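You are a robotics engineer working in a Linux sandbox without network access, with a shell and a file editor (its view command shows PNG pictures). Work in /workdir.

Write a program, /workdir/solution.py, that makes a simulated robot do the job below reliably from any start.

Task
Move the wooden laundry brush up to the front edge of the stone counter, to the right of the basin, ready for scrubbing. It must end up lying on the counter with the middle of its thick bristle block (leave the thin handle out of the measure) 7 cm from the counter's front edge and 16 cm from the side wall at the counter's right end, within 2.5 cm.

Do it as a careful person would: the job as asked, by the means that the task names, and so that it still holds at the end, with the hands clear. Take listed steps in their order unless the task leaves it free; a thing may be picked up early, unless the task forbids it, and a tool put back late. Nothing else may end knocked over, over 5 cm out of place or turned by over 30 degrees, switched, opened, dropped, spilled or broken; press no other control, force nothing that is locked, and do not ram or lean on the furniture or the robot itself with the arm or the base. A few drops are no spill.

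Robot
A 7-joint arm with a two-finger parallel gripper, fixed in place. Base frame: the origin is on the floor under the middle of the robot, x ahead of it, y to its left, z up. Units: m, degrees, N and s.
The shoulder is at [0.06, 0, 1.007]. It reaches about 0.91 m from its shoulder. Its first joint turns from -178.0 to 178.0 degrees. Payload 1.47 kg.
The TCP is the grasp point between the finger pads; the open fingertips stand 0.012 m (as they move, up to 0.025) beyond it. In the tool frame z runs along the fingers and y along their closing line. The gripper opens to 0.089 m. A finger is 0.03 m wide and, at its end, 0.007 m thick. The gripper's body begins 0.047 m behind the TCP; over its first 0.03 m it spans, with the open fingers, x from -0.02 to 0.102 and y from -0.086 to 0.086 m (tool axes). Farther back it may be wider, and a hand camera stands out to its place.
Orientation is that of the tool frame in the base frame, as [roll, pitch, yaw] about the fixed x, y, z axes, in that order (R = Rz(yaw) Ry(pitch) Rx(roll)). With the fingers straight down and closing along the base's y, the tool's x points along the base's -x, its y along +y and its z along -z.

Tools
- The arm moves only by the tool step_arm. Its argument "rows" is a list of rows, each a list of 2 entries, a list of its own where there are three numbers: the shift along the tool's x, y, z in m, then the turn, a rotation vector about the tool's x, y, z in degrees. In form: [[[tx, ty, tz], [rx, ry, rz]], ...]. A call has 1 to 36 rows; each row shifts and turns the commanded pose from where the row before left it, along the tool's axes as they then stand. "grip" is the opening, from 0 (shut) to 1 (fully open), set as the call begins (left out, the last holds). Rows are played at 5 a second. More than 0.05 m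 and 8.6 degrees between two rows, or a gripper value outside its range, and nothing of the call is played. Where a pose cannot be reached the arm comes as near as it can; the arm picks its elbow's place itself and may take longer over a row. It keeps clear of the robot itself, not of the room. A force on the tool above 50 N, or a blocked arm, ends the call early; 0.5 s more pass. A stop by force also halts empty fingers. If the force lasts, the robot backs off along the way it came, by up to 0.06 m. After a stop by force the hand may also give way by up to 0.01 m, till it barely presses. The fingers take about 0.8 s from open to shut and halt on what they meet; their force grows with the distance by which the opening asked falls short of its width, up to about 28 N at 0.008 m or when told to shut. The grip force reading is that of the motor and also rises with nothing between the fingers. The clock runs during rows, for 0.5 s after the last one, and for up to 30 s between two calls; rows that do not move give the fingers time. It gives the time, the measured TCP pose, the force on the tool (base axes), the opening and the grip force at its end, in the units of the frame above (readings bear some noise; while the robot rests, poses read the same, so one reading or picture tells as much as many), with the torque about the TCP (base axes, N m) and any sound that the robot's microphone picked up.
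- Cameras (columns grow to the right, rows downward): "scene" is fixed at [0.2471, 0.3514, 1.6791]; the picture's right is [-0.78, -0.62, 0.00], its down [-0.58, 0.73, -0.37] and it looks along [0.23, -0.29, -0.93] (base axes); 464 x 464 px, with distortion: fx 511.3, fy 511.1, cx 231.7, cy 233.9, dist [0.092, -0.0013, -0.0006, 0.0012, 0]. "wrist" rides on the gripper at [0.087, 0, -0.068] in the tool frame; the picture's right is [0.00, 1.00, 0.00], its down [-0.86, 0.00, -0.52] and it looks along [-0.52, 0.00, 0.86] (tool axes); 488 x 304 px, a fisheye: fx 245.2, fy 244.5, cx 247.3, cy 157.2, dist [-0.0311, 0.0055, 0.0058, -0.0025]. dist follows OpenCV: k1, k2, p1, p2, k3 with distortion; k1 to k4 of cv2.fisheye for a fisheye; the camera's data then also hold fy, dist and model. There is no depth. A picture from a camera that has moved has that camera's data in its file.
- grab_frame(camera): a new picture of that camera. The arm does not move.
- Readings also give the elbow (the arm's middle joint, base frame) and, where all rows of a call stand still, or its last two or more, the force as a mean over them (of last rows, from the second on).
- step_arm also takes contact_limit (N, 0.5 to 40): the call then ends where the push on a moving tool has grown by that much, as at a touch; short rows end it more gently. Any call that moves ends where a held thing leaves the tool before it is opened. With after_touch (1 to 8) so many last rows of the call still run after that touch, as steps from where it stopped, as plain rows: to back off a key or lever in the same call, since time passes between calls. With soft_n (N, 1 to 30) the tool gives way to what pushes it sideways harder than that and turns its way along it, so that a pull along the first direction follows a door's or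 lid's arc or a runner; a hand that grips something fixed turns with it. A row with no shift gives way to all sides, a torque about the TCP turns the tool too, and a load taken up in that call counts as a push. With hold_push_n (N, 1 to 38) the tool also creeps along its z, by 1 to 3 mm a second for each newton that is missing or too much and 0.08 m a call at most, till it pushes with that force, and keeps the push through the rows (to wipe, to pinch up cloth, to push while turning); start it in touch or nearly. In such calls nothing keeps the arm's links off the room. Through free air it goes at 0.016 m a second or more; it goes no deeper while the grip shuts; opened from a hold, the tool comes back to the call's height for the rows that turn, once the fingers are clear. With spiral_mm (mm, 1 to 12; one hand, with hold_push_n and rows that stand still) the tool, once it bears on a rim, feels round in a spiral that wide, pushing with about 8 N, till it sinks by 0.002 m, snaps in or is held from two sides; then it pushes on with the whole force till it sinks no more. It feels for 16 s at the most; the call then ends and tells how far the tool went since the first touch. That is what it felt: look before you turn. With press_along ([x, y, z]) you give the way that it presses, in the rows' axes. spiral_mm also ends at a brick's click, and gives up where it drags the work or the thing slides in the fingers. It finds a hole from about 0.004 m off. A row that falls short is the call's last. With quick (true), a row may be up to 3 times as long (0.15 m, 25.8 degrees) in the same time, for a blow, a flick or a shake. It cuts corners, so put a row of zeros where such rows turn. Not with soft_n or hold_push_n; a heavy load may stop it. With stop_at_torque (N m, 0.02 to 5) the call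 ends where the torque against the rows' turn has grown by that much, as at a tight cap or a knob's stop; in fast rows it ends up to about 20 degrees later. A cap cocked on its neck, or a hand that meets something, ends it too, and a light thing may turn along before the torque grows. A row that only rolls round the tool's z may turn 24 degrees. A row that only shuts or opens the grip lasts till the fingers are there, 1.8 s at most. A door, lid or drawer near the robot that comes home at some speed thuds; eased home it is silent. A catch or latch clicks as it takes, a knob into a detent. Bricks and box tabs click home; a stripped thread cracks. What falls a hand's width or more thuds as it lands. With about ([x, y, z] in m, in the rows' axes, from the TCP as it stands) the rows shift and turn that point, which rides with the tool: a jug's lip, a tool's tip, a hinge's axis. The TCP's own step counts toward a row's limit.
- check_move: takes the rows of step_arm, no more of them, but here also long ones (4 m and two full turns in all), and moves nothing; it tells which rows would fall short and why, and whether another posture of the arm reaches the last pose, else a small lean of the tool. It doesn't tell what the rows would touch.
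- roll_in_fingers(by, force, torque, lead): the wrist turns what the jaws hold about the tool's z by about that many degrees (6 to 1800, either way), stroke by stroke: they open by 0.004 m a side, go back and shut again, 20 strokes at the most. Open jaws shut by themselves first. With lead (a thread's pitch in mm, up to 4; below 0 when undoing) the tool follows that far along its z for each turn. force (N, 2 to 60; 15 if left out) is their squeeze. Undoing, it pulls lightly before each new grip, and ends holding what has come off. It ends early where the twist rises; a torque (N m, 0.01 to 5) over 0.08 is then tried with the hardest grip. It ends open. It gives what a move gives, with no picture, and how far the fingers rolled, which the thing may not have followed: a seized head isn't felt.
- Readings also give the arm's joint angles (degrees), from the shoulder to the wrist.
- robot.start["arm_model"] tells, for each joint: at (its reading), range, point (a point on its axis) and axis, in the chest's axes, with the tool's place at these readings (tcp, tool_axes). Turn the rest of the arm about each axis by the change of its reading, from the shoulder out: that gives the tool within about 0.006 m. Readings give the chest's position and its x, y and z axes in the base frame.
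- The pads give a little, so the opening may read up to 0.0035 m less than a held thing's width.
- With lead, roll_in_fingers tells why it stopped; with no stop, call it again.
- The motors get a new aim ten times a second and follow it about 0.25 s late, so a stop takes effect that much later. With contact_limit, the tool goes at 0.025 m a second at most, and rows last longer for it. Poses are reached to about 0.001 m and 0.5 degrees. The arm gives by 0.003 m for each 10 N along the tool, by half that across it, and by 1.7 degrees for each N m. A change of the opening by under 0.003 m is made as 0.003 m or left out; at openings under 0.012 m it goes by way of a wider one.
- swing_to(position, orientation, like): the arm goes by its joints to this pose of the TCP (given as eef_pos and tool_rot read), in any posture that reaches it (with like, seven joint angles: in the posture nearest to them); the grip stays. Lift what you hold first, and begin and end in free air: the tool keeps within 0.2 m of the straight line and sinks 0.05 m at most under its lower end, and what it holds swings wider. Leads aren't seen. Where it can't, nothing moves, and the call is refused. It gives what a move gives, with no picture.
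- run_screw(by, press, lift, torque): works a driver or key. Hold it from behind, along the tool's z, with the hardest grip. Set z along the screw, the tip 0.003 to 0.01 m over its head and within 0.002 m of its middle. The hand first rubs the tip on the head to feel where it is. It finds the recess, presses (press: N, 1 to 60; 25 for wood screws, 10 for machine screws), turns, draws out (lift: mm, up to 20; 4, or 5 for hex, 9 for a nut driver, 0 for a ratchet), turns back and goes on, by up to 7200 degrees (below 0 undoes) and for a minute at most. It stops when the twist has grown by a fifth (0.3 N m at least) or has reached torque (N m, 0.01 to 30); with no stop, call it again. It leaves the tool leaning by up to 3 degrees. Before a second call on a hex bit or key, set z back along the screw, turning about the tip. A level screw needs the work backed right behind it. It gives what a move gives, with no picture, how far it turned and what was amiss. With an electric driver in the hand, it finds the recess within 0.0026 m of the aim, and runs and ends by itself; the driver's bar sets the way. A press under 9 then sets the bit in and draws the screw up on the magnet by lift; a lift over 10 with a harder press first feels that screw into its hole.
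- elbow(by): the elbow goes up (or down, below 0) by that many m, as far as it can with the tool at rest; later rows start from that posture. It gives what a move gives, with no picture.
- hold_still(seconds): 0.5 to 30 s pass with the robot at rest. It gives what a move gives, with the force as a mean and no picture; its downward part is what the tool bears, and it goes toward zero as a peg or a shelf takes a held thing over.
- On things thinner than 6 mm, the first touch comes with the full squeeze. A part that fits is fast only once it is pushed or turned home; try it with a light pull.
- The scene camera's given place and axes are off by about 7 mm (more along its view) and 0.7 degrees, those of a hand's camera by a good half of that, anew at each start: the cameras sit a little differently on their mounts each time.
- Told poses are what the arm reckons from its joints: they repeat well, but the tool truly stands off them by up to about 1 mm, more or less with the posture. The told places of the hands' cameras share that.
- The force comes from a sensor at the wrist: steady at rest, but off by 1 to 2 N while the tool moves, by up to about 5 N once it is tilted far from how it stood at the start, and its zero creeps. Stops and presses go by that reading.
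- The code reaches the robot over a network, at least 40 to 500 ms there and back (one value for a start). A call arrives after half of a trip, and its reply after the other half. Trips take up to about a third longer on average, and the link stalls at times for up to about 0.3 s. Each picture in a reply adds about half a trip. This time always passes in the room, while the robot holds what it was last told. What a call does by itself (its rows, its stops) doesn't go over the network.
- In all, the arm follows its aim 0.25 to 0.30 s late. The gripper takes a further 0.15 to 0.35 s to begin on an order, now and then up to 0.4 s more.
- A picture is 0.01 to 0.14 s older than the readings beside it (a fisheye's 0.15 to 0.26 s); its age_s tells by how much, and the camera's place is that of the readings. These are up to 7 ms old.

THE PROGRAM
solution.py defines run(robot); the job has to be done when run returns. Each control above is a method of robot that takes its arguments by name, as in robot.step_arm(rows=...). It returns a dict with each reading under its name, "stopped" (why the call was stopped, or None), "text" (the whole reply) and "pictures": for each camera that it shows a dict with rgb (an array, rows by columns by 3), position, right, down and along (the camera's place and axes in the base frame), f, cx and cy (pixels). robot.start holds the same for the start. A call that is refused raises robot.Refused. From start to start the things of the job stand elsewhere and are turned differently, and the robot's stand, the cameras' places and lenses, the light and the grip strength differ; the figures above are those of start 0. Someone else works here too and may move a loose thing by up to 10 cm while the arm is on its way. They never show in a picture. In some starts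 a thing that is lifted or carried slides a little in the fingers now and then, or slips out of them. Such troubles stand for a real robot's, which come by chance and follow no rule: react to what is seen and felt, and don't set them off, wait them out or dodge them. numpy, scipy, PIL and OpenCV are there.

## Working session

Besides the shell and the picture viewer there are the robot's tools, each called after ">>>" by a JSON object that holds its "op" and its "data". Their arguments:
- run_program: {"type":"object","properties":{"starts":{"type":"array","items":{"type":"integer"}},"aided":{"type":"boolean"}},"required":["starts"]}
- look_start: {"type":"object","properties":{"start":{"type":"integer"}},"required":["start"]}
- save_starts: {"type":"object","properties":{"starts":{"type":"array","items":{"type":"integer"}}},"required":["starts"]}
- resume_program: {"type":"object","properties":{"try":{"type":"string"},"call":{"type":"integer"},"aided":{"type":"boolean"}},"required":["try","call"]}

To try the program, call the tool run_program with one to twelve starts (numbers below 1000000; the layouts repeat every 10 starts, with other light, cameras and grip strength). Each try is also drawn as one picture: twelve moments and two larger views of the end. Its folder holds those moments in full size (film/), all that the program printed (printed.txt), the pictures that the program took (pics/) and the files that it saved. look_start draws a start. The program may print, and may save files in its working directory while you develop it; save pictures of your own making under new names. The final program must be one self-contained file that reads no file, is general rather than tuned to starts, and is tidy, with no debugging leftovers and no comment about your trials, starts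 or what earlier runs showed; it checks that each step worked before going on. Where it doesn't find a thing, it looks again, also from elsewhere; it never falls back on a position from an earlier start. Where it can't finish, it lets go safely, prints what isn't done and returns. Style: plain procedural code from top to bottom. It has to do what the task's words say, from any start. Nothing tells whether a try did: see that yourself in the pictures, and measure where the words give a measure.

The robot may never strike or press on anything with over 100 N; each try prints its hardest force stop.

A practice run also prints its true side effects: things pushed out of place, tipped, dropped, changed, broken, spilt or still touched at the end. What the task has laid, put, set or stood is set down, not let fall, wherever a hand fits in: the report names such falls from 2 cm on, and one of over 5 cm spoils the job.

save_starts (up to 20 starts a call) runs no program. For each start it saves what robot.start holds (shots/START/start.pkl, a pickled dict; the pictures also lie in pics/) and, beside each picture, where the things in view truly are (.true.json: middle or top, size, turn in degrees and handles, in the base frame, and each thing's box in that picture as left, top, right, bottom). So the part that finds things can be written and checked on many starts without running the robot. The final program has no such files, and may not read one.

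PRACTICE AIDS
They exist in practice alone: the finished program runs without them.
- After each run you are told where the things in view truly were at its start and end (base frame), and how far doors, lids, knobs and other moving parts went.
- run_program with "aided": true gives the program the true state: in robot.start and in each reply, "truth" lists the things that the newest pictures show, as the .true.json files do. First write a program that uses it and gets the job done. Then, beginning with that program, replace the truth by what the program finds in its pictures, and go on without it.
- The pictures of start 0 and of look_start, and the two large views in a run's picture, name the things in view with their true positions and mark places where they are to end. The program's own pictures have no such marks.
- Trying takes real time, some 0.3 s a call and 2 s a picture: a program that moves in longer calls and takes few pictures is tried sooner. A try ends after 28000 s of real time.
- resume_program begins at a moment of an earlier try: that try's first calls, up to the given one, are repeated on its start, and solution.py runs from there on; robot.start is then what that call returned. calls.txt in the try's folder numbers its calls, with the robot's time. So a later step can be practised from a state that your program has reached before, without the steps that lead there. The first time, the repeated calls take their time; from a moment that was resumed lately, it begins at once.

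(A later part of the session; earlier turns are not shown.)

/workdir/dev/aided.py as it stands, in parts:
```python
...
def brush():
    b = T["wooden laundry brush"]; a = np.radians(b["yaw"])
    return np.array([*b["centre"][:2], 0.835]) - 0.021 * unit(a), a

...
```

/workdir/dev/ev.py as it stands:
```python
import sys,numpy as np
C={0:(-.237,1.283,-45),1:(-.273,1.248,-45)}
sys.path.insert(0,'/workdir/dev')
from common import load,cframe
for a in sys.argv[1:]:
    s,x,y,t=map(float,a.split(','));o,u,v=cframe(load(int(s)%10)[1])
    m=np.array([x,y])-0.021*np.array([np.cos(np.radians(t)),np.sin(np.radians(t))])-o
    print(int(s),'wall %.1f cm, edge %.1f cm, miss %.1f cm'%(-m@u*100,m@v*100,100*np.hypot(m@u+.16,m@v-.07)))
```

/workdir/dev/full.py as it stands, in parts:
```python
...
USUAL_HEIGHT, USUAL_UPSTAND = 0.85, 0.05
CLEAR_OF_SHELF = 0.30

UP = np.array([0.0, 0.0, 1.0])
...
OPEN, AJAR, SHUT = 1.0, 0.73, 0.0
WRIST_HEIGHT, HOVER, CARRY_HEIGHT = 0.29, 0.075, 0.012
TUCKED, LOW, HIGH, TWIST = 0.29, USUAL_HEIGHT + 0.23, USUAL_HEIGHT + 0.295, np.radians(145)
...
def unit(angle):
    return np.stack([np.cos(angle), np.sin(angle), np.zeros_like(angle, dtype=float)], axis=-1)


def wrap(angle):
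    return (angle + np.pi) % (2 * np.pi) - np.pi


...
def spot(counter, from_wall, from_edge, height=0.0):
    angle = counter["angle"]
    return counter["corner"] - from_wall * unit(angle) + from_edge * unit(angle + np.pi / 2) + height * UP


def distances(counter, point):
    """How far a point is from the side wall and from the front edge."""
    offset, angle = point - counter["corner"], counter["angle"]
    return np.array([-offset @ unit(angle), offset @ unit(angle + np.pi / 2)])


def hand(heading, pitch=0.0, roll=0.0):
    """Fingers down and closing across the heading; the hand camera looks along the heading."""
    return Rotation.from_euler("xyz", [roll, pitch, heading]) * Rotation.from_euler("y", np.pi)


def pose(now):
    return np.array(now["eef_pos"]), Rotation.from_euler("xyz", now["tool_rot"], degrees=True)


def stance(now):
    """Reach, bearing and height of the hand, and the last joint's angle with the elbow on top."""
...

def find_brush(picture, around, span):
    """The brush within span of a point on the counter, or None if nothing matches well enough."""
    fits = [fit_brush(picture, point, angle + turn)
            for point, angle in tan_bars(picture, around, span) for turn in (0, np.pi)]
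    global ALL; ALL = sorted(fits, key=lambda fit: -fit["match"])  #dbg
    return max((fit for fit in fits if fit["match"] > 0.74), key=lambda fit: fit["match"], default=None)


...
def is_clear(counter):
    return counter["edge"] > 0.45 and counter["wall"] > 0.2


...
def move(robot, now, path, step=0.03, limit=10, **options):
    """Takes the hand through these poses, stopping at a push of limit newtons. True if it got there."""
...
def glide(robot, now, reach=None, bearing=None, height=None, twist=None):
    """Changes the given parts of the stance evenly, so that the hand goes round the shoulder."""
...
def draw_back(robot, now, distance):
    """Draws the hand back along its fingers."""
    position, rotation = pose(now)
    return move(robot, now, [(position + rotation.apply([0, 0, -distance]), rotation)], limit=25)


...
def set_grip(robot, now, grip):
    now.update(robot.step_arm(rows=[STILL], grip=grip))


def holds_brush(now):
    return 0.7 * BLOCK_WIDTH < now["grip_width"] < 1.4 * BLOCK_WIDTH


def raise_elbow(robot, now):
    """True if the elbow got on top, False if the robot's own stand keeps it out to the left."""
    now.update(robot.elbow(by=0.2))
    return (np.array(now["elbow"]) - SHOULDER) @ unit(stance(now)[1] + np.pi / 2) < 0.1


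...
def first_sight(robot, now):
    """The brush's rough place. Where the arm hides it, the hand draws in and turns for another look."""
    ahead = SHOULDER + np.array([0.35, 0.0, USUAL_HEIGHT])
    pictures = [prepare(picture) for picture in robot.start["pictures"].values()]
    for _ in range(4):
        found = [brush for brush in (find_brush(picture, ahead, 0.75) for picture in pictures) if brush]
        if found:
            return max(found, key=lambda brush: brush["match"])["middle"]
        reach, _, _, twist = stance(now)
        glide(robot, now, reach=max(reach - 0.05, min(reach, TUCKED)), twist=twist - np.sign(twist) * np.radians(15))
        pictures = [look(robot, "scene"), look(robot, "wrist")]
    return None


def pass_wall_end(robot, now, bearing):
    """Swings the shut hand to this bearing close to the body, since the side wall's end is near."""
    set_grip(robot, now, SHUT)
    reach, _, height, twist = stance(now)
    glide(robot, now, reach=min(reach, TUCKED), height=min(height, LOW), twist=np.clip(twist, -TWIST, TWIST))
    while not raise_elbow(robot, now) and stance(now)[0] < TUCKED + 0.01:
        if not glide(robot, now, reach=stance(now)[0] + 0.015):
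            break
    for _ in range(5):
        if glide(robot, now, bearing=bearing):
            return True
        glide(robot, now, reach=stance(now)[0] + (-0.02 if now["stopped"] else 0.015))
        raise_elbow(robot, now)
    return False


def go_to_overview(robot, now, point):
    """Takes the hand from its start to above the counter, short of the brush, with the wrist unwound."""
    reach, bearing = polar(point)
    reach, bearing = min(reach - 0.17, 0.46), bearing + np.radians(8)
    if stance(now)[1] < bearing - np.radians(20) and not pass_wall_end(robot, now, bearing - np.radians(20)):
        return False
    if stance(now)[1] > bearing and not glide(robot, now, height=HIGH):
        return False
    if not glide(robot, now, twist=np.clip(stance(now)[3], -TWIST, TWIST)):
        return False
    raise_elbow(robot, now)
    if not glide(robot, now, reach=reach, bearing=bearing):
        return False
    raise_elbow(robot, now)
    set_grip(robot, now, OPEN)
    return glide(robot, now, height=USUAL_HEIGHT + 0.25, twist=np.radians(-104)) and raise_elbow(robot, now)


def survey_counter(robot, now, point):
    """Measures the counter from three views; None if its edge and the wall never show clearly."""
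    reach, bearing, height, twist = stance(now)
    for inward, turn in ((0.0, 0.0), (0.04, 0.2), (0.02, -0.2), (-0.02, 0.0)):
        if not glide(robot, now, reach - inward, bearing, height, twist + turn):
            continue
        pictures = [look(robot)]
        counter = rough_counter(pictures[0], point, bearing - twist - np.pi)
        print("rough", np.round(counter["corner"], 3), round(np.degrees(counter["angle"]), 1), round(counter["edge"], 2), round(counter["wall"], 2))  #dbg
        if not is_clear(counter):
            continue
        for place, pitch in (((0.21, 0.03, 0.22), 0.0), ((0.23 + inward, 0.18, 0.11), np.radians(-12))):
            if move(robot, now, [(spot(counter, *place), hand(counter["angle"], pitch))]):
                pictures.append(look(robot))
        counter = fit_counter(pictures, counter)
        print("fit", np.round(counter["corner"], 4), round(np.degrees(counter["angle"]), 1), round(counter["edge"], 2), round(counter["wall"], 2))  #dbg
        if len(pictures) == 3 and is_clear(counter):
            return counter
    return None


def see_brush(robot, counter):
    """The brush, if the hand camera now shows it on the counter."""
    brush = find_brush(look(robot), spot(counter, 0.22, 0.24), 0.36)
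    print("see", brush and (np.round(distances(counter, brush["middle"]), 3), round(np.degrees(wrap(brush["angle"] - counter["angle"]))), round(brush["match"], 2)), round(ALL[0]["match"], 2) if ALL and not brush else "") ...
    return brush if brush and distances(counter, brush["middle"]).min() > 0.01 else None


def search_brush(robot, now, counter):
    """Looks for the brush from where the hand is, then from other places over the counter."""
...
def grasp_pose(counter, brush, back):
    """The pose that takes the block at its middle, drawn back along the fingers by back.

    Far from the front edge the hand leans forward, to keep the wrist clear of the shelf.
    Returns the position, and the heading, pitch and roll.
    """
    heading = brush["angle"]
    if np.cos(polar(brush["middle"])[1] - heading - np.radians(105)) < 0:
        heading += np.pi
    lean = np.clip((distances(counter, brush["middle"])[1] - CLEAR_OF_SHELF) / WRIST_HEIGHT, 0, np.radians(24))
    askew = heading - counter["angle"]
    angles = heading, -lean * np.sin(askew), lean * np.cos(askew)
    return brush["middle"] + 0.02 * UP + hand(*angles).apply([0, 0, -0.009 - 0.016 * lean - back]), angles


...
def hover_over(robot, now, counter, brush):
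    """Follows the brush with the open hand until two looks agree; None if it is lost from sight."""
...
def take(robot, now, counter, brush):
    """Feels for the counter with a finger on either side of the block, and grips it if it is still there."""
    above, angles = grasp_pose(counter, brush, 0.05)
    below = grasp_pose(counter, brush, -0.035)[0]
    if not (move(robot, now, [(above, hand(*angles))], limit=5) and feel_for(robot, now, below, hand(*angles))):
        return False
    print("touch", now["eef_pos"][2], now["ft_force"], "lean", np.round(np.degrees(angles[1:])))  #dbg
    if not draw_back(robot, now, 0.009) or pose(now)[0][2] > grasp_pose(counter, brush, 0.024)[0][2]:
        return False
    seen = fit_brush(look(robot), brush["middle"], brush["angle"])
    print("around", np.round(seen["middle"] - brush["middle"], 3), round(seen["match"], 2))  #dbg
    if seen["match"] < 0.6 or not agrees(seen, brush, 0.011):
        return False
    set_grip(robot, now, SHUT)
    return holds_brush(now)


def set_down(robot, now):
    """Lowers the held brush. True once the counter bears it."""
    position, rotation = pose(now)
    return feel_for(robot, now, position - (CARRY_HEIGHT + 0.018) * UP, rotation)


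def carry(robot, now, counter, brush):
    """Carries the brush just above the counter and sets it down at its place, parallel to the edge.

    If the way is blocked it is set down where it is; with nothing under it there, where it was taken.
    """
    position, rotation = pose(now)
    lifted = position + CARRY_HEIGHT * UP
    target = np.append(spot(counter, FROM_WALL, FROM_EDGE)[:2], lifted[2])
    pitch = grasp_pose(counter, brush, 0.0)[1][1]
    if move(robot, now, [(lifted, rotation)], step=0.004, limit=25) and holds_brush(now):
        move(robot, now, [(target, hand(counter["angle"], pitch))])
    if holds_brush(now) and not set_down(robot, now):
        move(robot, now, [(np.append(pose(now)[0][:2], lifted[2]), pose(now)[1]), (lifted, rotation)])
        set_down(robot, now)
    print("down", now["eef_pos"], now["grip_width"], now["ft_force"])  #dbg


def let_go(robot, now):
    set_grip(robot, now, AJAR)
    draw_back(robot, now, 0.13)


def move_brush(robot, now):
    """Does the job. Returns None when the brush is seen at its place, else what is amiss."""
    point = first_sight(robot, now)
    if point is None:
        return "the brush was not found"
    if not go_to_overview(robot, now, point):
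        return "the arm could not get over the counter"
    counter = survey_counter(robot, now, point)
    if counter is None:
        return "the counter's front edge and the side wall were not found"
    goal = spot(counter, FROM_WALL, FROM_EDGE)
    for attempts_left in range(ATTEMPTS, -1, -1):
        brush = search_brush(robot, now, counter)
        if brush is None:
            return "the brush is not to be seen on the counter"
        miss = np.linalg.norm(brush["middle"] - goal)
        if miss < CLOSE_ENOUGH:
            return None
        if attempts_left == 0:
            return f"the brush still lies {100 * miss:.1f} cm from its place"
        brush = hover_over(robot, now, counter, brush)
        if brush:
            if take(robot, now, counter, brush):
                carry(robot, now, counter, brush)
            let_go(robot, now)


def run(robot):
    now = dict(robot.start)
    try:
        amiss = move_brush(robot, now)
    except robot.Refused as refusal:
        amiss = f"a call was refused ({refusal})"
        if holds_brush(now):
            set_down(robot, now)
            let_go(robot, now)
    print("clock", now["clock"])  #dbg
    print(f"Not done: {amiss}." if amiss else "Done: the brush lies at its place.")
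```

```bash
cd /workdir; (python3 dev/t6.py runs/008_start{12,18,27,38,49} runs/009_start{10,14,23,27,30} runs/006_start{2,6,7} > dev/o1.txt &  python3 dev/t6.py shots 0 60 > dev/o2.txt; wait); sed -E 's/ o[0-9.]+ r[0-9.]+//g' dev/o1.txt; python3 - <<'E'
import re
for l in open('/workdir/dev/o2.txt'):
    m=re.findall(r'm([\d.]+) o([\d.]+) r([\d.]+)',l)
    if float(m[0][0])<0.84 or max(float(x[1]) for x in m)>0.70: print(l,end='')
E
```

```text
008_start12 0.012 A(-3 0 -1d m0.87) C(-10 -1 -0d m0.87) low(-0 2 -1d m0.94) around(-2 2 -2d m0.87) end(-0 1 -1d m0.93)
008_start18 -0.012 A(3 -9 -0d m0.88) C(-4 -12 1d m0.82) low(7 -5 -0d m0.94) around(8 -4 -2d m0.92) end(4 -7 -1d m0.92)
008_start27 0.012 A(1 -3 1d m0.84) C(6 1 -0d m0.94) low(5 1 0d m0.93) around(9 4 -2d m0.92) end(5 2 -1d m0.92)
008_start38 -0.012 A(3 1 0d m0.88) C(3 9 6d m0.76) low(3 0 -1d m0.93) around(2 -1 -2d m0.92) end(-1 -1 0d m0.92)
008_start49 0.012 A(-4 -8 0d m0.87) C(-3 -6 -0d m0.89) low(-2 -6 -1d m0.93) around(3 -6 -2d m0.92) end(-2 -7 -1d m0.93)
009_start10 -0.012 A(4 4 1d m0.89) C(-1 1 1d m0.94) low(3 -0 1d m0.93) around(1 0 -2d m0.88) end(-2 -0 0d m0.92)
009_start14 0.012 A(-5 -4 -0d m0.87) C(-13 -3 -1d m0.80) low(-3 -1 -1d m0.94) around(1 -2 -1d m0.90) end(-2 -2 -1d m0.93)
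009_start23 -0.012 A(7 -2 -0d m0.89) C(2 -4 -0d m0.87) low(9 -2 -0d m0.94) around(9 -2 -1d m0.91) end(5 -2 -1d m0.93)
009_start27 0.012 A(0 -4 1d m0.85) C(7 1 -0d m0.93) low(4 2 -0d m0.94) around(5 2 2d m0.89) end(5 1 1d m0.91)
009_start30 -0.012 A(8 -3 0d m0.89) C(2 -5 -0d m0.94) low(6 -5 -0d m0.93) around(3 -5 -0d m0.87) end(4 -6 -1d m0.93)
006_start2 0.012 low(-0 5 -1d m0.93) around(4 4 -0d m0.88) end(0 5 0d m0.94)
006_start6 -0.012 low(4 4 -0d m0.93) around(3 4 -2d m0.89) end(1 4 0d m0.92)
006_start7 0.012 low(-0 -1 0d m0.95) around(-0 0 1d m0.89) end(0 -1 1d m0.90)
8 s(-25 -25 0d m0.83 o0.61 r0.58) w(-6 0 1d m0.65 o0.57 r0.46) 2.1
20 s(3 10 -0d m0.91 o0.48 r0.61) w(-198 279 -114d m0.71 o0.71 r0.53) 2.1
21 s(-9 -15 -0d m0.83 o0.51 r0.58) w(-12 -8 1d m0.74 o0.49 r0.49) 2.1
27 s(-1 5 0d m0.94 o0.71 r0.63) w(7 -37 -2d m0.70 o0.50 r0.53) 2.3
31 s(5 4 1d m0.91 o0.72 r0.59) w(9 -38 2d m0.50 o0.43 r0.38) 2.3
34 s(-8 0 0d m0.92 o0.72 r0.63) w(-279 -90 144d m0.64 o0.64 r0.00) 2.0
35 s(2 6 -0d m0.94 o0.74 r0.68) w(-4 1 -0d m0.87 o0.61 r0.57) 2.1
40 s(-6 -29 -136d m0.44 o0.42 r0.44) w(1 -1 0d m0.91 o0.72 r0.62) 2.0
```

```bash
cd /workdir; python3 - <<'E'
s=open('dev/full.py').read()
s=s.replace('def find_brush(picture, around, span):','def find_brush(picture, around, span, least=0.74):').replace('fit["match"] > 0.74','fit["match"] > least')
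s=s.replace('''    for _ in range(4):
        found = [brush for brush in (find_brush(picture, ahead, 0.75) for picture in pictures) if brush]
''','''    for least in (0.81, 0.79, 0.77, 0.75):
        found = [brush for brush in (find_brush(picture, ahead, 0.75, least) for picture in pictures) if brush]
''')
a=s.index('def pass_wall_end');b=s.index('def go_to_overview')
s=s[:a]+'''def pass_wall_end(robot, now, bearing):
    """Swings the shut hand to this bearing close to the body, to pass the end of the side wall.

    The hand draws in further where it touches something, and lets out where the robot is in its own way.
    """
    set_grip(robot, now, SHUT)
    reach, _, height, twist = stance(now)
    reach, height, twist = min(reach, TUCKED), min(height, LOW), np.clip(twist, -TWIST, TWIST)
    for _ in range(8):
        if (glide(robot, now, reach=reach, height=height, twist=twist)
                and (raise_elbow(robot, now) or reach > TUCKED + 0.01)
                and glide(robot, now, bearing=bearing)):
            return True
        reach += -0.02 if now["stopped"] else 0.015
    return False


'''+s[b:]
s=s.replace("    if not go_to_overview(robot, now, point):\n","    if not any(go_to_overview(robot, now, point) for _ in range(2)):\n")
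s=s.replace('''        print("rough"''','''        if not is_clear(counter): print("rough"''')
s=s.replace('''print("see", brush and (np.round(distances(counter, brush["middle"]), 3), round(np.degrees(wrap(brush["angle"] - counter["angle"]))), round(brush["match"], 2)), round(ALL[0]["match"], 2) if ALL and not brush else "")''','''print("see %.3f %.3f %d m%.2f" % (*distances(counter, brush["middle"]), np.degrees(wrap(brush["angle"] - counter["angle"])), brush["match"]) if brush else "unseen", end="; ")''')
s=s.replace('''print("touch", now["eef_pos"][2], now["ft_force"], "lean", np.round(np.degrees(angles[1:])))''','''print("touch", now["eef_pos"][2], end="; ")''')
s=s.replace('''print("around", np.round(seen["middle"] - brush["middle"], 3), round(seen["match"], 2))''','''print("around %.3f m%.2f" % (np.linalg.norm(seen["middle"] - brush["middle"]), seen["match"]), end="; ")''')
s=s.replace('''print("down", now["eef_pos"], now["grip_width"], now["ft_force"])''','''print("down", now["eef_pos"][2], now["grip_width"], end="; ")''')
s=s.replace('''    print("clock", now["clock"])  #dbg\n''','')
open('dev/full.py','w').write(s)
E
cp dev/full.py solution.py; python3 -B -c "import solution"
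```

```text
(no output)
```

>>> {"op": "run_program", "data": {"starts": [101,106,108,111,116,118,121,126]}}

```text
start 101: the program ran to its end; ended at 113 s after 32 calls; force stops 0; side effects: none; picture: runs/013_start101/film.png
truly, at the start (base frame, m): wooden laundry brush middle [0.609, 0.275, 0.852], turned -35.0 degrees; stone counter middle [-0.273, 1.248, 0.837], turned -45.0 degrees; tissue middle [0.49, 0.005, 1.344], its own corners [[0.538, 0.048, 1.294], [0.443, -0.039, 1.294], [0.448, -0.038, 1.393], [0.532, 0.048, 1.394]], 7% lying open; spare key middle [0.646, 0.097, 1.291], turned -135.0 degrees; hanging tissue pack middle [0.494, 0.002, 1.568], turned -135.0 degrees; sliding bathroom door middle [0.761, -0.082, 1.034], slid to 0.658 (shut 0.0, open 0.658)
truly, at the end (base frame, m): wooden laundry brush middle [0.437, 0.081, 0.852], turned -44.0 degrees; stone counter middle [-0.273, 1.248, 0.837], turned -45.0 degrees; tissue middle [0.49, 0.005, 1.344], its own corners [[0.538, 0.048, 1.294], [0.443, -0.039, 1.294], [0.448, -0.038, 1.393], [0.532, 0.048, 1.394]], 7% lying open; spare key middle [0.646, 0.097, 1.291], turned -135.0 degrees; pink face wash bottle lid middle [0.583, 0.438, 0.955], turned to 118.0 degrees (shut 0.0, open 150.0); pink face wash bottle middle [0.556, 0.441, 0.888], turned -95.0 degrees; dry shampoo can middle [0.73, 0.342, 0.96], turned 65.0 degrees; toothbrush middle [0.65, 0.414, 0.929], turned -47.0 degrees; big detergent jug middle [0.116, 0.412, 0.952], turned -52.0 degrees; tooth glass middle [0.639, 0.433, 0.883], turned -45.0 degrees; striped scarf middle [0.341, 0.455, 0.742], its own corners [[0.318, 0.528, 0.731], [0.3, 0.51, 0.748], [0.297, 0.514, 0.701], [0.295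, 0.511, 0.696]], 7% lying open; small wash bowl middle [0.337, 0.448, 0.747], turned -45.0 degrees; tooth glass middle [0.583, 0.494, 0.883], turned -45.0 degrees
truly, parts that move: sliding bathroom door slides from 0 (shut) to 658 (open) mm: 658 at the start, 658 to 658 on the way, 658 at the end; pink face wash bottle lid turns from 0 (shut) to 150 (open) degrees: 118 at the start, 118 to 118 on the way, 118 at the end; basin tap lever turns from 0 (shut) to 28 (open) degrees: -0 at the start, -0 to -0 on the way, -0 at the end
fit [ 0.4882 -0.068   0.828 ] -44.2 0.75 0.44
see 0.180 0.325 10 m0.86; see 0.171 0.330 9 m0.93; touch 0.8581; around 0.001 m0.92; down 0.8658 0.0336; see 0.162 0.072 0 m0.93; Done: the brush lies at its place.

start 106: the program ran to its end; ended at 83 s after 27 calls; force stops 0; side effects: none; picture: runs/013_start106/film.png
truly, at the start (base frame, m): wooden laundry brush middle [0.292, 0.571, 0.852], turned 10.0 degrees; stone counter middle [-1.025, 0.64, 0.837], turned 0.0 degrees; comb middle [0.305, 0.668, 1.199], turned 105.0 degrees; spare key middle [0.438, 0.475, 1.291], turned -90.0 degrees; pink face wash bottle lid middle [0.204, 0.672, 0.955], turned to 118.0 degrees (shut 0.0, open 150.0); dry shampoo nozzle middle [0.377, 0.708, 1.094], slid to -0.0 (shut 0.0, open 0.004); pink face wash bottle middle [0.184, 0.655, 0.888], turned -50.0 degrees; toothbrush middle [0.269, 0.702, 0.929], turned -2.0 degrees; dry shampoo can middle [0.377, 0.708, 0.96], turned 110.0 degrees; tooth glass middle [0.248, 0.708, 0.883], turned 0.0 degrees; tooth glass middle [0.165, 0.712, 0.883], turned 0.0 degrees; dosing cap middle [0.046, 0.697, 0.864], turned 0.0 degrees; big detergent jug middle [-0.159, 0.323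, 0.952], turned -7.0 degrees; detergent jug cap middle [-0.188, 0.327, 1.076], turned -7.0 degrees; basin tap lever middle [-0.069, 0.685, 0.941], turned to -0.0 degrees (shut 0.0, open 28.0)
truly, at the end (base frame, m): wooden laundry brush middle [0.306, 0.311, 0.852], turned 0.0 degrees; stone counter middle [-1.025, 0.64, 0.837], turned 0.0 degrees; spare key middle [0.438, 0.475, 1.291], turned -90.0 degrees; pink face wash bottle lid middle [0.204, 0.672, 0.955], turned to 118.0 degrees (shut 0.0, open 150.0); pink face wash bottle middle [0.184, 0.655, 0.888], turned -50.0 degrees; toothbrush middle [0.269, 0.702, 0.929], turned -2.0 degrees; comb middle [0.305, 0.668, 1.199], turned 105.0 degrees; dry shampoo can middle [0.377, 0.708, 0.96], turned 110.0 degrees; tooth glass middle [0.248, 0.708, 0.883], turned 0.0 degrees; big detergent jug middle [-0.159, 0.323, 0.952], turned -7.0 degrees; tooth glass middle [0.165, 0.712, 0.883], turned 0.0 degrees
truly, parts that move: pink face wash bottle lid turns from 0 (shut) to 150 (open) degrees: 118 at the start, 118 to 118 on the way, 118 at the end; dry shampoo nozzle slides from 0 (shut) to 4 (open) mm: -0 at the start, -0 to -0 on the way, -0 at the end; basin tap lever turns from 0 (shut) to 28 (open) degrees: -0 at the start, -0 to -0 on the way, -0 at the end
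fit [0.4474 0.241  0.826 ] 0.2 0.74 0.43
see 0.177 0.323 9 m0.86; see 0.172 0.327 8 m0.93; touch 0.8586; around 0.002 m0.92; down 0.8798 0.0339; see 0.161 0.069 0 m0.92; Done: the brush lies at its place.

start 108: the program ran to its end; ended at 99 s after 33 calls; force stops 0; side effects: none; picture: runs/013_start108/film.png
truly, at the start (base frame, m): wooden laundry brush middle [0.341, 0.566, 0.852], turned 10.0 degrees; stone counter middle [-1.025, 0.64, 0.837], turned 0.0 degrees; tissue middle [0.393, 0.3, 1.344], its own corners [[0.397, 0.364, 1.294], [0.391, 0.236, 1.294], [0.394, 0.24, 1.393], [0.392, 0.36, 1.394]], 7% lying open; spare key middle [0.438, 0.475, 1.291], turned -90.0 degrees; hanging tissue pack middle [0.398, 0.3, 1.568], turned -90.0 degrees
truly, at the end (base frame, m): wooden laundry brush middle [0.305, 0.306, 0.852], turned 0.0 degrees; stone counter middle [-1.025, 0.64, 0.837], turned 0.0 degrees; tissue middle [0.393, 0.3, 1.344], its own corners [[0.397, 0.364, 1.294], [0.391, 0.236, 1.294], [0.394, 0.24, 1.393], [0.392, 0.36, 1.394]], 7% lying open; spare key middle [0.438, 0.475, 1.291], turned -90.0 degrees; pink face wash bottle lid middle [0.148, 0.672, 0.955], turned to 118.0 degrees (shut 0.0, open 150.0); pink face wash bottle middle [0.128, 0.655, 0.888], turned -50.0 degrees; dry shampoo can middle [0.321, 0.708, 0.96], turned 110.0 degrees; toothbrush middle [0.213, 0.702, 0.929], turned -2.0 degrees; comb middle [0.305, 0.668, 1.199], turned 105.0 degrees; big detergent jug middle [-0.159, 0.323, 0.952], turned -7.0 degrees; tooth glass middle [0.192, 0.708, 0.883], turned 0.0 degrees
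truly, parts that move: pink face wash bottle lid turns from 0 (shut) to 150 (open) degrees: 118 at the start, 118 to 118 on the way, 118 at the end; basin tap lever turns from 0 (shut) to 28 (open) degrees: -0 at the start, -0 to -0 on the way, -0 at the end; dry shampoo nozzle slides from 0 (shut) to 4 (open) mm: -0 at the start, -0 to -0 on the way, -0 at the end
fit [0.4475 0.2364 0.822 ] 0.3 0.71 0.43
unseen; see 0.124 0.323 10 m0.89; see 0.122 0.323 10 m0.91; touch 0.8578; around 0.004 m0.90; down 0.8667 0.0336; see 0.160 0.065 0 m0.90; Done: the brush lies at its place.

start 111: the program ran to its end; ended at 107 s after 36 calls; force stops 0; side effects: none; picture: runs/013_start111/film.png
truly, at the start (base frame, m): wooden laundry brush middle [0.609, 0.275, 0.852], turned -35.0 degrees; stone counter middle [-0.273, 1.248, 0.837], turned -45.0 degrees; detergent jug cap middle [0.098, 0.435, 1.076], turned -52.0 degrees; big detergent jug middle [0.116, 0.412, 0.952], turned -52.0 degrees; basin tap lever middle [0.436, 0.604, 0.941], turned to -0.0 degrees (shut 0.0, open 28.0); striped scarf middle [0.341, 0.455, 0.742], its own corners [[0.318, 0.528, 0.731], [0.3, 0.51, 0.748], [0.297, 0.514, 0.701], [0.295, 0.511, 0.696]], 7% lying open; small wash bowl middle [0.337, 0.448, 0.747], turned -45.0 degrees; dosing cap middle [0.488, 0.568, 0.864], turned -45.0 degrees; pink face wash bottle lid middle [0.583, 0.438, 0.955], turned to 118.0 degrees (shut 0.0, open 150.0); pink face wash bottle middle [0.556, 0.441, 0.888], turned -95.0 degrees; tooth glass middle [0.583, 0.494, 0.883], turned -45.0 degrees; toothbrush middle [0.65, 0.414, 0.929], turned -47.0 degrees
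truly, at the end (base frame, m): wooden laundry brush middle [0.431, 0.069, 0.852], turned -45.0 degrees; stone counter middle [-0.273, 1.248, 0.837], turned -45.0 degrees; tissue middle [0.49, 0.005, 1.344], its own corners [[0.538, 0.048, 1.294], [0.443, -0.039, 1.294], [0.448, -0.038, 1.393], [0.532, 0.048, 1.394]], 7% lying open; pink face wash bottle lid middle [0.583, 0.438, 0.955], turned to 118.0 degrees (shut 0.0, open 150.0); pink face wash bottle middle [0.556, 0.441, 0.888], turned -95.0 degrees; dry shampoo can middle [0.73, 0.342, 0.96], turned 65.0 degrees; toothbrush middle [0.65, 0.414, 0.929], turned -47.0 degrees; big detergent jug middle [0.116, 0.412, 0.952], turned -52.0 degrees; tooth glass middle [0.639, 0.433, 0.883], turned -45.0 degrees
truly, parts that move: basin tap lever turns from 0 (shut) to 28 (open) degrees: -0 at the start, -0 to -0 on the way, -0 at the end; pink face wash bottle lid turns from 0 (shut) to 150 (open) degrees: 118 at the start, 118 to 118 on the way, 118 at the end; dry shampoo nozzle slides from 0 (shut) to 4 (open) mm: -0 at the start, -0 to -0 on the way, -0 at the end
fit [ 0.4801 -0.0818  0.828 ] -45.5 0.79 0.45
see 0.183 0.329 9 m0.86; see 0.179 0.333 9 m0.93; touch 0.8846; see 0.231 0.362 11 m0.94; see 0.228 0.363 10 m0.93; touch 0.8628; around 0.001 m0.89; down 0.8721 0.034; see 0.159 0.063 0 m0.93; Done: the brush lies at its place.

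start 116: the program ran to its end; ended at 87 s after 28 calls; force stops 0; side effects: none; picture: runs/013_start116/film.png
truly, at the start (base frame, m): wooden laundry brush middle [0.292, 0.571, 0.852], turned 10.0 degrees; stone counter middle [-1.025, 0.64, 0.837], turned 0.0 degrees; detergent jug cap middle [-0.188, 0.327, 1.076], turned -7.0 degrees; big detergent jug middle [-0.159, 0.323, 0.952], turned -7.0 degrees; basin tap lever middle [-0.069, 0.685, 0.941], turned to -0.0 degrees (shut 0.0, open 28.0); spray can cap middle [-0.358, 0.372, 0.968], turned 160.0 degrees; spray can middle [-0.358, 0.372, 0.895], turned 160.0 degrees; dosing cap middle [0.046, 0.697, 0.864], turned 0.0 degrees; striped scarf middle [-0.03, 0.513, 0.742], its own corners [[-0.098, 0.548, 0.731], [-0.098, 0.523, 0.748], [-0.103, 0.523, 0.701], [-0.103, 0.52, 0.696]], 7% lying open; pink face wash bottle lid middle [0.204, 0.672, 0.955], turned to 118.0 degrees (shut 0.0, open 150.0); small wash bowl middle [-0.028, 0.505, 0.747], turned 0.0 degrees; pink face wash bottle middle [0.184, 0.655, 0.888], turned -50.0 degrees; tooth glass middle [0.165, 0.712, 0.883], turned 0.0 degrees
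truly, at the end (base frame, m): wooden laundry brush middle [0.314, 0.311, 0.852], turned -1.0 degrees; stone counter middle [-1.025, 0.64, 0.837], turned 0.0 degrees; silicone face scrubber middle [0.438, 0.365, 1.309], turned -90.0 degrees; tissue middle [0.393, 0.3, 1.344], its own corners [[0.397, 0.364, 1.294], [0.391, 0.236, 1.294], [0.394, 0.24, 1.393], [0.392, 0.36, 1.394]], 7% lying open; spare key middle [0.438, 0.475, 1.291], turned -90.0 degrees; pink face wash bottle lid middle [0.204, 0.672, 0.955], turned to 118.0 degrees (shut 0.0, open 150.0); pink face wash bottle middle [0.184, 0.655, 0.888], turned -50.0 degrees; toothbrush middle [0.269, 0.702, 0.929], turned -2.0 degrees; dry shampoo can middle [0.377, 0.708, 0.96], turned 110.0 degrees; tooth glass middle [0.248, 0.708, 0.883], turned 0.0 degrees; big detergent jug middle [-0.159, 0.323, 0.952], turned -7.0 degrees; tooth glass middle [0.165, 0.712, 0.883], turned 0.0 degrees
truly, parts that move: basin tap lever turns from 0 (shut) to 28 (open) degrees: -0 at the start, -0 to -0 on the way, -0 at the end; pink face wash bottle lid turns from 0 (shut) to 150 (open) degrees: 118 at the start, 118 to 118 on the way, 118 at the end
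fit [0.4527 0.2381 0.834 ] -0.8 0.75 0.42
see 0.188 0.325 11 m0.88; see 0.183 0.329 10 m0.93; touch 0.8593; around 0.002 m0.91; down 0.8789 0.034; see 0.159 0.073 0 m0.92; Done: the brush lies at its place.

start 118: the program ran to its end; ended at 81 s after 28 calls; force stops 0; side effects: none; picture: runs/013_start118/film.png
truly, at the start (base frame, m): wooden laundry brush middle [0.341, 0.566, 0.852], turned 10.0 degrees; stone counter middle [-1.025, 0.64, 0.837], turned 0.0 degrees; pink face wash bottle lid middle [0.148, 0.672, 0.955], turned to 118.0 degrees (shut 0.0, open 150.0); comb middle [0.305, 0.668, 1.199], turned 105.0 degrees; pink face wash bottle middle [0.128, 0.655, 0.888], turned -50.0 degrees; dry shampoo nozzle middle [0.321, 0.708, 1.094], slid to -0.0 (shut 0.0, open 0.004); toothbrush middle [0.213, 0.702, 0.929], turned -2.0 degrees; basin tap lever middle [-0.069, 0.685, 0.941], turned to -0.0 degrees (shut 0.0, open 28.0); tooth glass middle [0.109, 0.712, 0.883], turned 0.0 degrees; dry shampoo can middle [0.321, 0.708, 0.96], turned 110.0 degrees; tooth glass middle [0.192, 0.708, 0.883], turned 0.0 degrees; big detergent jug middle [-0.159, 0.323, 0.952], turned -7.0 degrees; spare key middle [0.438, 0.475, 1.291], turned -90.0 degrees; dosing cap middle [-0.01, 0.697, 0.864], turned 0.0 degrees; striped scarf middle [-0.03, 0.513, 0.742], its own corners [[-0.098, 0.548, 0.731], [-0.098, 0.523, 0.748], [-0.103, 0.523, 0.701], [-0.103, 0.52, 0.696]], 7% lying open; small wash bowl middle [-0.028, 0.505, 0.747], turned 0.0 degrees
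truly, at the end (base frame, m): wooden laundry brush middle [0.305, 0.308, 0.852], turned 0.0 degrees; stone counter middle [-1.025, 0.64, 0.837], turned 0.0 degrees; spare key middle [0.438, 0.475, 1.291], turned -90.0 degrees; pink face wash bottle lid middle [0.148, 0.672, 0.955], turned to 118.0 degrees (shut 0.0, open 150.0); pink face wash bottle middle [0.128, 0.655, 0.888], turned -50.0 degrees; dry shampoo can middle [0.321, 0.708, 0.96], turned 110.0 degrees; toothbrush middle [0.213, 0.702, 0.929], turned -2.0 degrees; comb middle [0.305, 0.668, 1.199], turned 105.0 degrees; big detergent jug middle [-0.159, 0.323, 0.952], turned -7.0 degrees; tooth glass middle [0.192, 0.708, 0.883], turned 0.0 degrees
truly, parts that move: pink face wash bottle lid turns from 0 (shut) to 150 (open) degrees: 118 at the start, 118 to 118 on the way, 118 at the end; dry shampoo nozzle slides from 0 (shut) to 4 (open) mm: -0 at the start, -0 to -0 on the way, -0 at the end; basin tap lever turns from 0 (shut) to 28 (open) degrees: -0 at the start, -0 to -0 on the way, -0 at the end
fit [0.4493 0.2381 0.832 ] -0.1 0.78 0.43
see 0.132 0.322 11 m0.80; see 0.123 0.324 9 m0.93; touch 0.8581; around 0.002 m0.92; down 0.8666 0.0336; see 0.162 0.068 0 m0.92; Done: the brush lies at its place.

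start 121: the program ran to its end; ended at 72 s after 27 calls; force stops 0; side effects: none; picture: runs/013_start121/film.png
truly, at the start (base frame, m): wooden laundry brush middle [0.609, 0.274, 0.852], turned -35.0 degrees; stone counter middle [-0.272, 1.248, 0.837], turned -45.0 degrees; pink face wash bottle lid middle [0.583, 0.438, 0.955], turned to 118.0 degrees (shut 0.0, open 150.0); comb middle [0.688, 0.327, 1.199], turned 60.0 degrees; spare key middle [0.646, 0.097, 1.291], turned -135.0 degrees; pink face wash bottle middle [0.556, 0.441, 0.888], turned -95.0 degrees; toothbrush middle [0.65, 0.414, 0.929], turned -47.0 degrees; dry shampoo can middle [0.73, 0.342, 0.96], turned 65.0 degrees; tooth glass middle [0.639, 0.433, 0.883], turned -45.0 degrees; big detergent jug middle [0.116, 0.412, 0.952], turned -52.0 degrees; tooth glass middle [0.583, 0.494, 0.883], turned -45.0 degrees; striped scarf middle [0.341, 0.455, 0.742], its own corners [[0.318, 0.528, 0.731], [0.3, 0.51, 0.748], [0.297, 0.514, 0.701], [0.295, 0.511, 0.696]], 7% lying open; small wash bowl middle [0.337, 0.448, 0.747], turned -45.0 degrees; basin tap lever middle [0.436, 0.604, 0.941], turned to -0.0 degrees (shut 0.0, open 28.0); dosing cap middle [0.489, 0.568, 0.864], turned -45.0 degrees
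truly, at the end (base frame, m): wooden laundry brush middle [0.429, 0.076, 0.852], turned -45.0 degrees; stone counter middle [-0.272, 1.248, 0.837], turned -45.0 degrees; spare key middle [0.646, 0.097, 1.291], turned -135.0 degrees; pink face wash bottle lid middle [0.583, 0.438, 0.955], turned to 118.0 degrees (shut 0.0, open 150.0); pink face wash bottle middle [0.556, 0.441, 0.888], turned -95.0 degrees; dry shampoo can middle [0.73, 0.342, 0.96], turned 65.0 degrees; toothbrush middle [0.65, 0.414, 0.929], turned -47.0 degrees; comb middle [0.688, 0.327, 1.199], turned 60.0 degrees; tooth glass middle [0.639, 0.433, 0.883], turned -45.0 degrees
truly, parts that move: pink face wash bottle lid turns from 0 (shut) to 150 (open) degrees: 118 at the start, 118 to 118 on the way, 118 at the end; basin tap lever turns from 0 (shut) to 28 (open) degrees: -0 at the start, -0 to -0 on the way, -0 at the end; dry shampoo nozzle slides from 0 (shut) to 4 (open) mm: -0 at the start, -0 to -0 on the way, -0 at the end
fit [ 0.4815 -0.0756  0.826 ] -45.1 0.81 0.49
see 0.178 0.327 9 m0.89; see 0.172 0.334 9 m0.93; touch 0.8597; around 0.003 m0.92; down 0.8799 0.0339; see 0.161 0.067 0 m0.92; Done: the brush lies at its place.

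start 126: the program ran to its end; ended at 77 s after 28 calls; force stops 0; side effects: none; picture: runs/013_start126/film.png
truly, at the start (base frame, m): wooden laundry brush middle [0.292, 0.571, 0.852], turned 10.0 degrees; stone counter middle [-1.025, 0.64, 0.837], turned 0.0 degrees; pink face wash bottle lid middle [0.204, 0.672, 0.955], turned to 118.0 degrees (shut 0.0, open 150.0); pink face wash bottle middle [0.184, 0.655, 0.888], turned -50.0 degrees; comb middle [0.305, 0.668, 1.199], turned 105.0 degrees; big detergent jug middle [-0.159, 0.323, 0.952], turned -7.0 degrees; toothbrush middle [0.269, 0.702, 0.929], turned -2.0 degrees; tooth glass middle [0.165, 0.712, 0.883], turned 0.0 degrees; basin tap lever middle [-0.069, 0.685, 0.941], turned to -0.0 degrees (shut 0.0, open 28.0); dosing cap middle [0.046, 0.697, 0.864], turned 0.0 degrees; tooth glass middle [0.248, 0.708, 0.883], turned 0.0 degrees; striped scarf middle [-0.03, 0.513, 0.742], its own corners [[-0.098, 0.548, 0.731], [-0.098, 0.523, 0.748], [-0.103, 0.523, 0.701], [-0.103, 0.52, 0.696]], 7% lying open; small wash bowl middle [-0.028, 0.505, 0.747], turned 0.0 degrees; dry shampoo can middle [0.377, 0.708, 0.96], turned 110.0 degrees
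truly, at the end (base frame, m): wooden laundry brush middle [0.31, 0.31, 0.852], turned -1.0 degrees; stone counter middle [-1.025, 0.64, 0.837], turned 0.0 degrees; pink face wash bottle lid middle [0.204, 0.672, 0.955], turned to 118.0 degrees (shut 0.0, open 150.0); pink face wash bottle middle [0.184, 0.655, 0.888], turned -50.0 degrees; toothbrush middle [0.269, 0.702, 0.929], turned -2.0 degrees; dry shampoo can middle [0.377, 0.708, 0.96], turned 110.0 degrees; comb middle [0.305, 0.668, 1.199], turned 105.0 degrees; big detergent jug middle [-0.159, 0.323, 0.952], turned -7.0 degrees; tooth glass middle [0.248, 0.708, 0.883], turned 0.0 degrees; tooth glass middle [0.165, 0.712, 0.883], turned 0.0 degrees
truly, parts that move: pink face wash bottle lid turns from 0 (shut) to 150 (open) degrees: 118 at the start, 118 to 118 on the way, 118 at the end; basin tap lever turns from 0 (shut) to 28 (open) degrees: -0 at the start, -0 to -0 on the way, -0 at the end
fit [0.4443 0.238  0.834 ] -0.6 0.74 0.4
see 0.189 0.324 10 m0.87; see 0.180 0.328 9 m0.93; touch 0.8585; around 0.001 m0.89; down 0.8668 0.0335; see 0.163 0.071 0 m0.93; Done: the brush lies at its place.
```

```bash
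cd /workdir; python3 dev/ev.py 101,.437,.081,-44 106,.306,.311,0 108,.305,.306,0 111,.431,.069,-45 116,.314,.311,-1 118,.305,.308,0 121,.429,.076,-45 126,.31,.31,-1; python3 - <<'E'
import cv2,glob,numpy as np
f=sorted(glob.glob('/workdir/runs/013_start111/pics/*wrist.png'))
I=[cv2.imread(x) for x in f[-4:]]
cv2.imwrite('/workdir/dev/a.png',np.vstack([np.hstack(I[:2]),np.hstack(I[2:])]))
E
```

```text
101 wall 16.9 cm, edge 7.6 cm, miss 1.1 cm
106 wall 16.5 cm, edge 7.1 cm, miss 0.5 cm
108 wall 16.6 cm, edge 6.6 cm, miss 0.7 cm
111 wall 16.5 cm, edge 6.4 cm, miss 0.7 cm
116 wall 15.7 cm, edge 7.1 cm, miss 0.3 cm
118 wall 16.6 cm, edge 6.8 cm, miss 0.6 cm
121 wall 17.1 cm, edge 6.8 cm, miss 1.1 cm
126 wall 16.1 cm, edge 7.0 cm, miss 0.1 cm
```

View /workdir/dev/a.png

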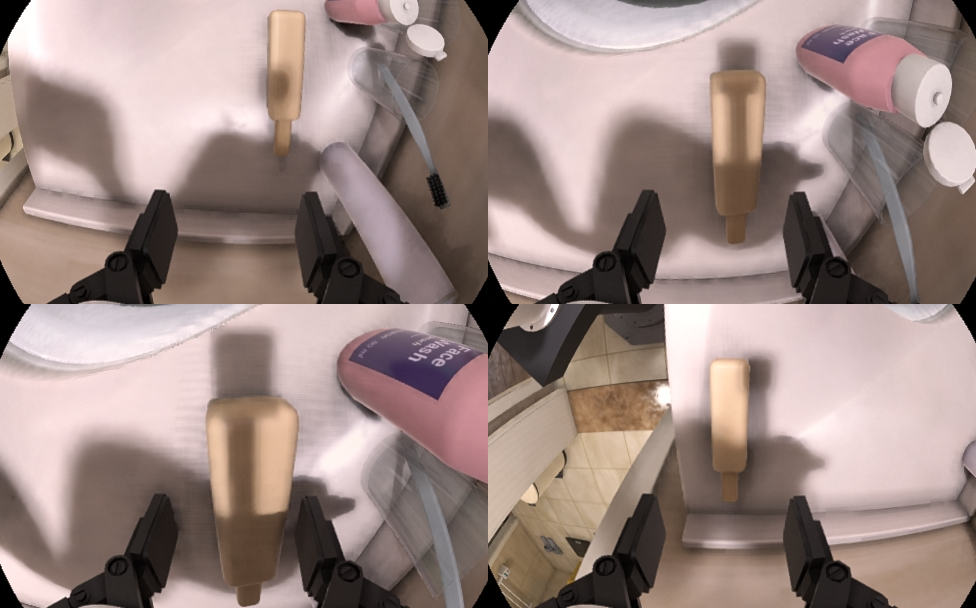

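```bash
cd /workdir; python3 - <<'E'
s=open('dev/full.py').read()
s=s.replace('''    Far from the front edge the hand leans forward, to keep the wrist clear of the shelf.
''','''    Near the back the hand leans forward, clear of the shelf and of what stands under it.
''')
s=s.replace('''np.clip((distances(counter, brush["middle"])[1] - CLEAR_OF_SHELF) / WRIST_HEIGHT, 0, np.radians(24))''','''np.interp(distances(counter, brush["middle"])[1], (FREE_DEPTH, FREE_DEPTH + 0.055), (0, MOST_LEAN))''')
s=s.replace("CLEAR_OF_SHELF = 0.30","FREE_DEPTH, MOST_LEAN = 0.30, np.radians(24)")
s=s.replace("WRIST_HEIGHT, HOVER, CARRY_HEIGHT = 0.29, 0.075, 0.012","HOVER, CARRY_HEIGHT = 0.075, 0.012")
s=s.replace('''    if not draw_back(robot, now, 0.009) or pose(now)[0][2] > grasp_pose(counter, brush, 0.024)[0][2]:
''','''    room_to_shut = 0.009 - 0.012 * abs(angles[2])
    if not draw_back(robot, now, room_to_shut) or pose(now)[0][2] > grasp_pose(counter, brush, 0.028)[0][2]:
''')
s=s.replace('''    set_grip(robot, now, SHUT)
    return holds_brush(now)''','''    set_grip(robot, now, SHUT)
    print("shut", now["grip_width"], now["ft_force"], end="; ")  #dbg
    return holds_brush(now)''')
open('dev/full.py','w').write(s)
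h=s+'''

def run(robot):
    now = dict(robot.start)
    point = first_sight(robot, now); go_to_overview(robot, now, point); counter = survey_counter(robot, now, point)
    def fetch():
        for _ in range(4):
            brush = search_brush(robot, now, counter)
            brush = brush and hover_over(robot, now, counter, brush)
            if brush and take(robot, now, counter, brush): return brush
            let_go(robot, now)
    last = None
    for w, e in ((0.26, 0.345), (0.20, 0.365), (0.14, 0.40)):
        brush = fetch()
        position, rotation = pose(now)
        there = {"middle": spot(counter, w, e), "angle": counter["angle"] + np.radians(8)}
        p, angles = grasp_pose(counter, there, 0.0)
        p[2] = position[2] + 0.022
        move(robot, now, [(position + 0.022 * UP, rotation), (p - 0.08 * unit(counter["angle"] + np.pi / 2), hand(*angles)), (p, hand(*angles))])
        set_down(robot, now); let_go(robot, now)
        print("\\nPUT", w, e, end=": ")
        brush = fetch()
        if not brush: return
        carry(robot, now, counter, brush); let_go(robot, now)
        T = robot.grab_frame(camera="wrist")["truth"]
        print([(t["name"][:6], t["centre"][:2], t["yaw"], t["tilt"]) for t in T if t["name"][:6] in ("wooden", "pink f", "dry sh", "tooth ") and "tilt" in t])
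'''
open('solution.py','w').write(h)
E
```

```text
(no output)
```

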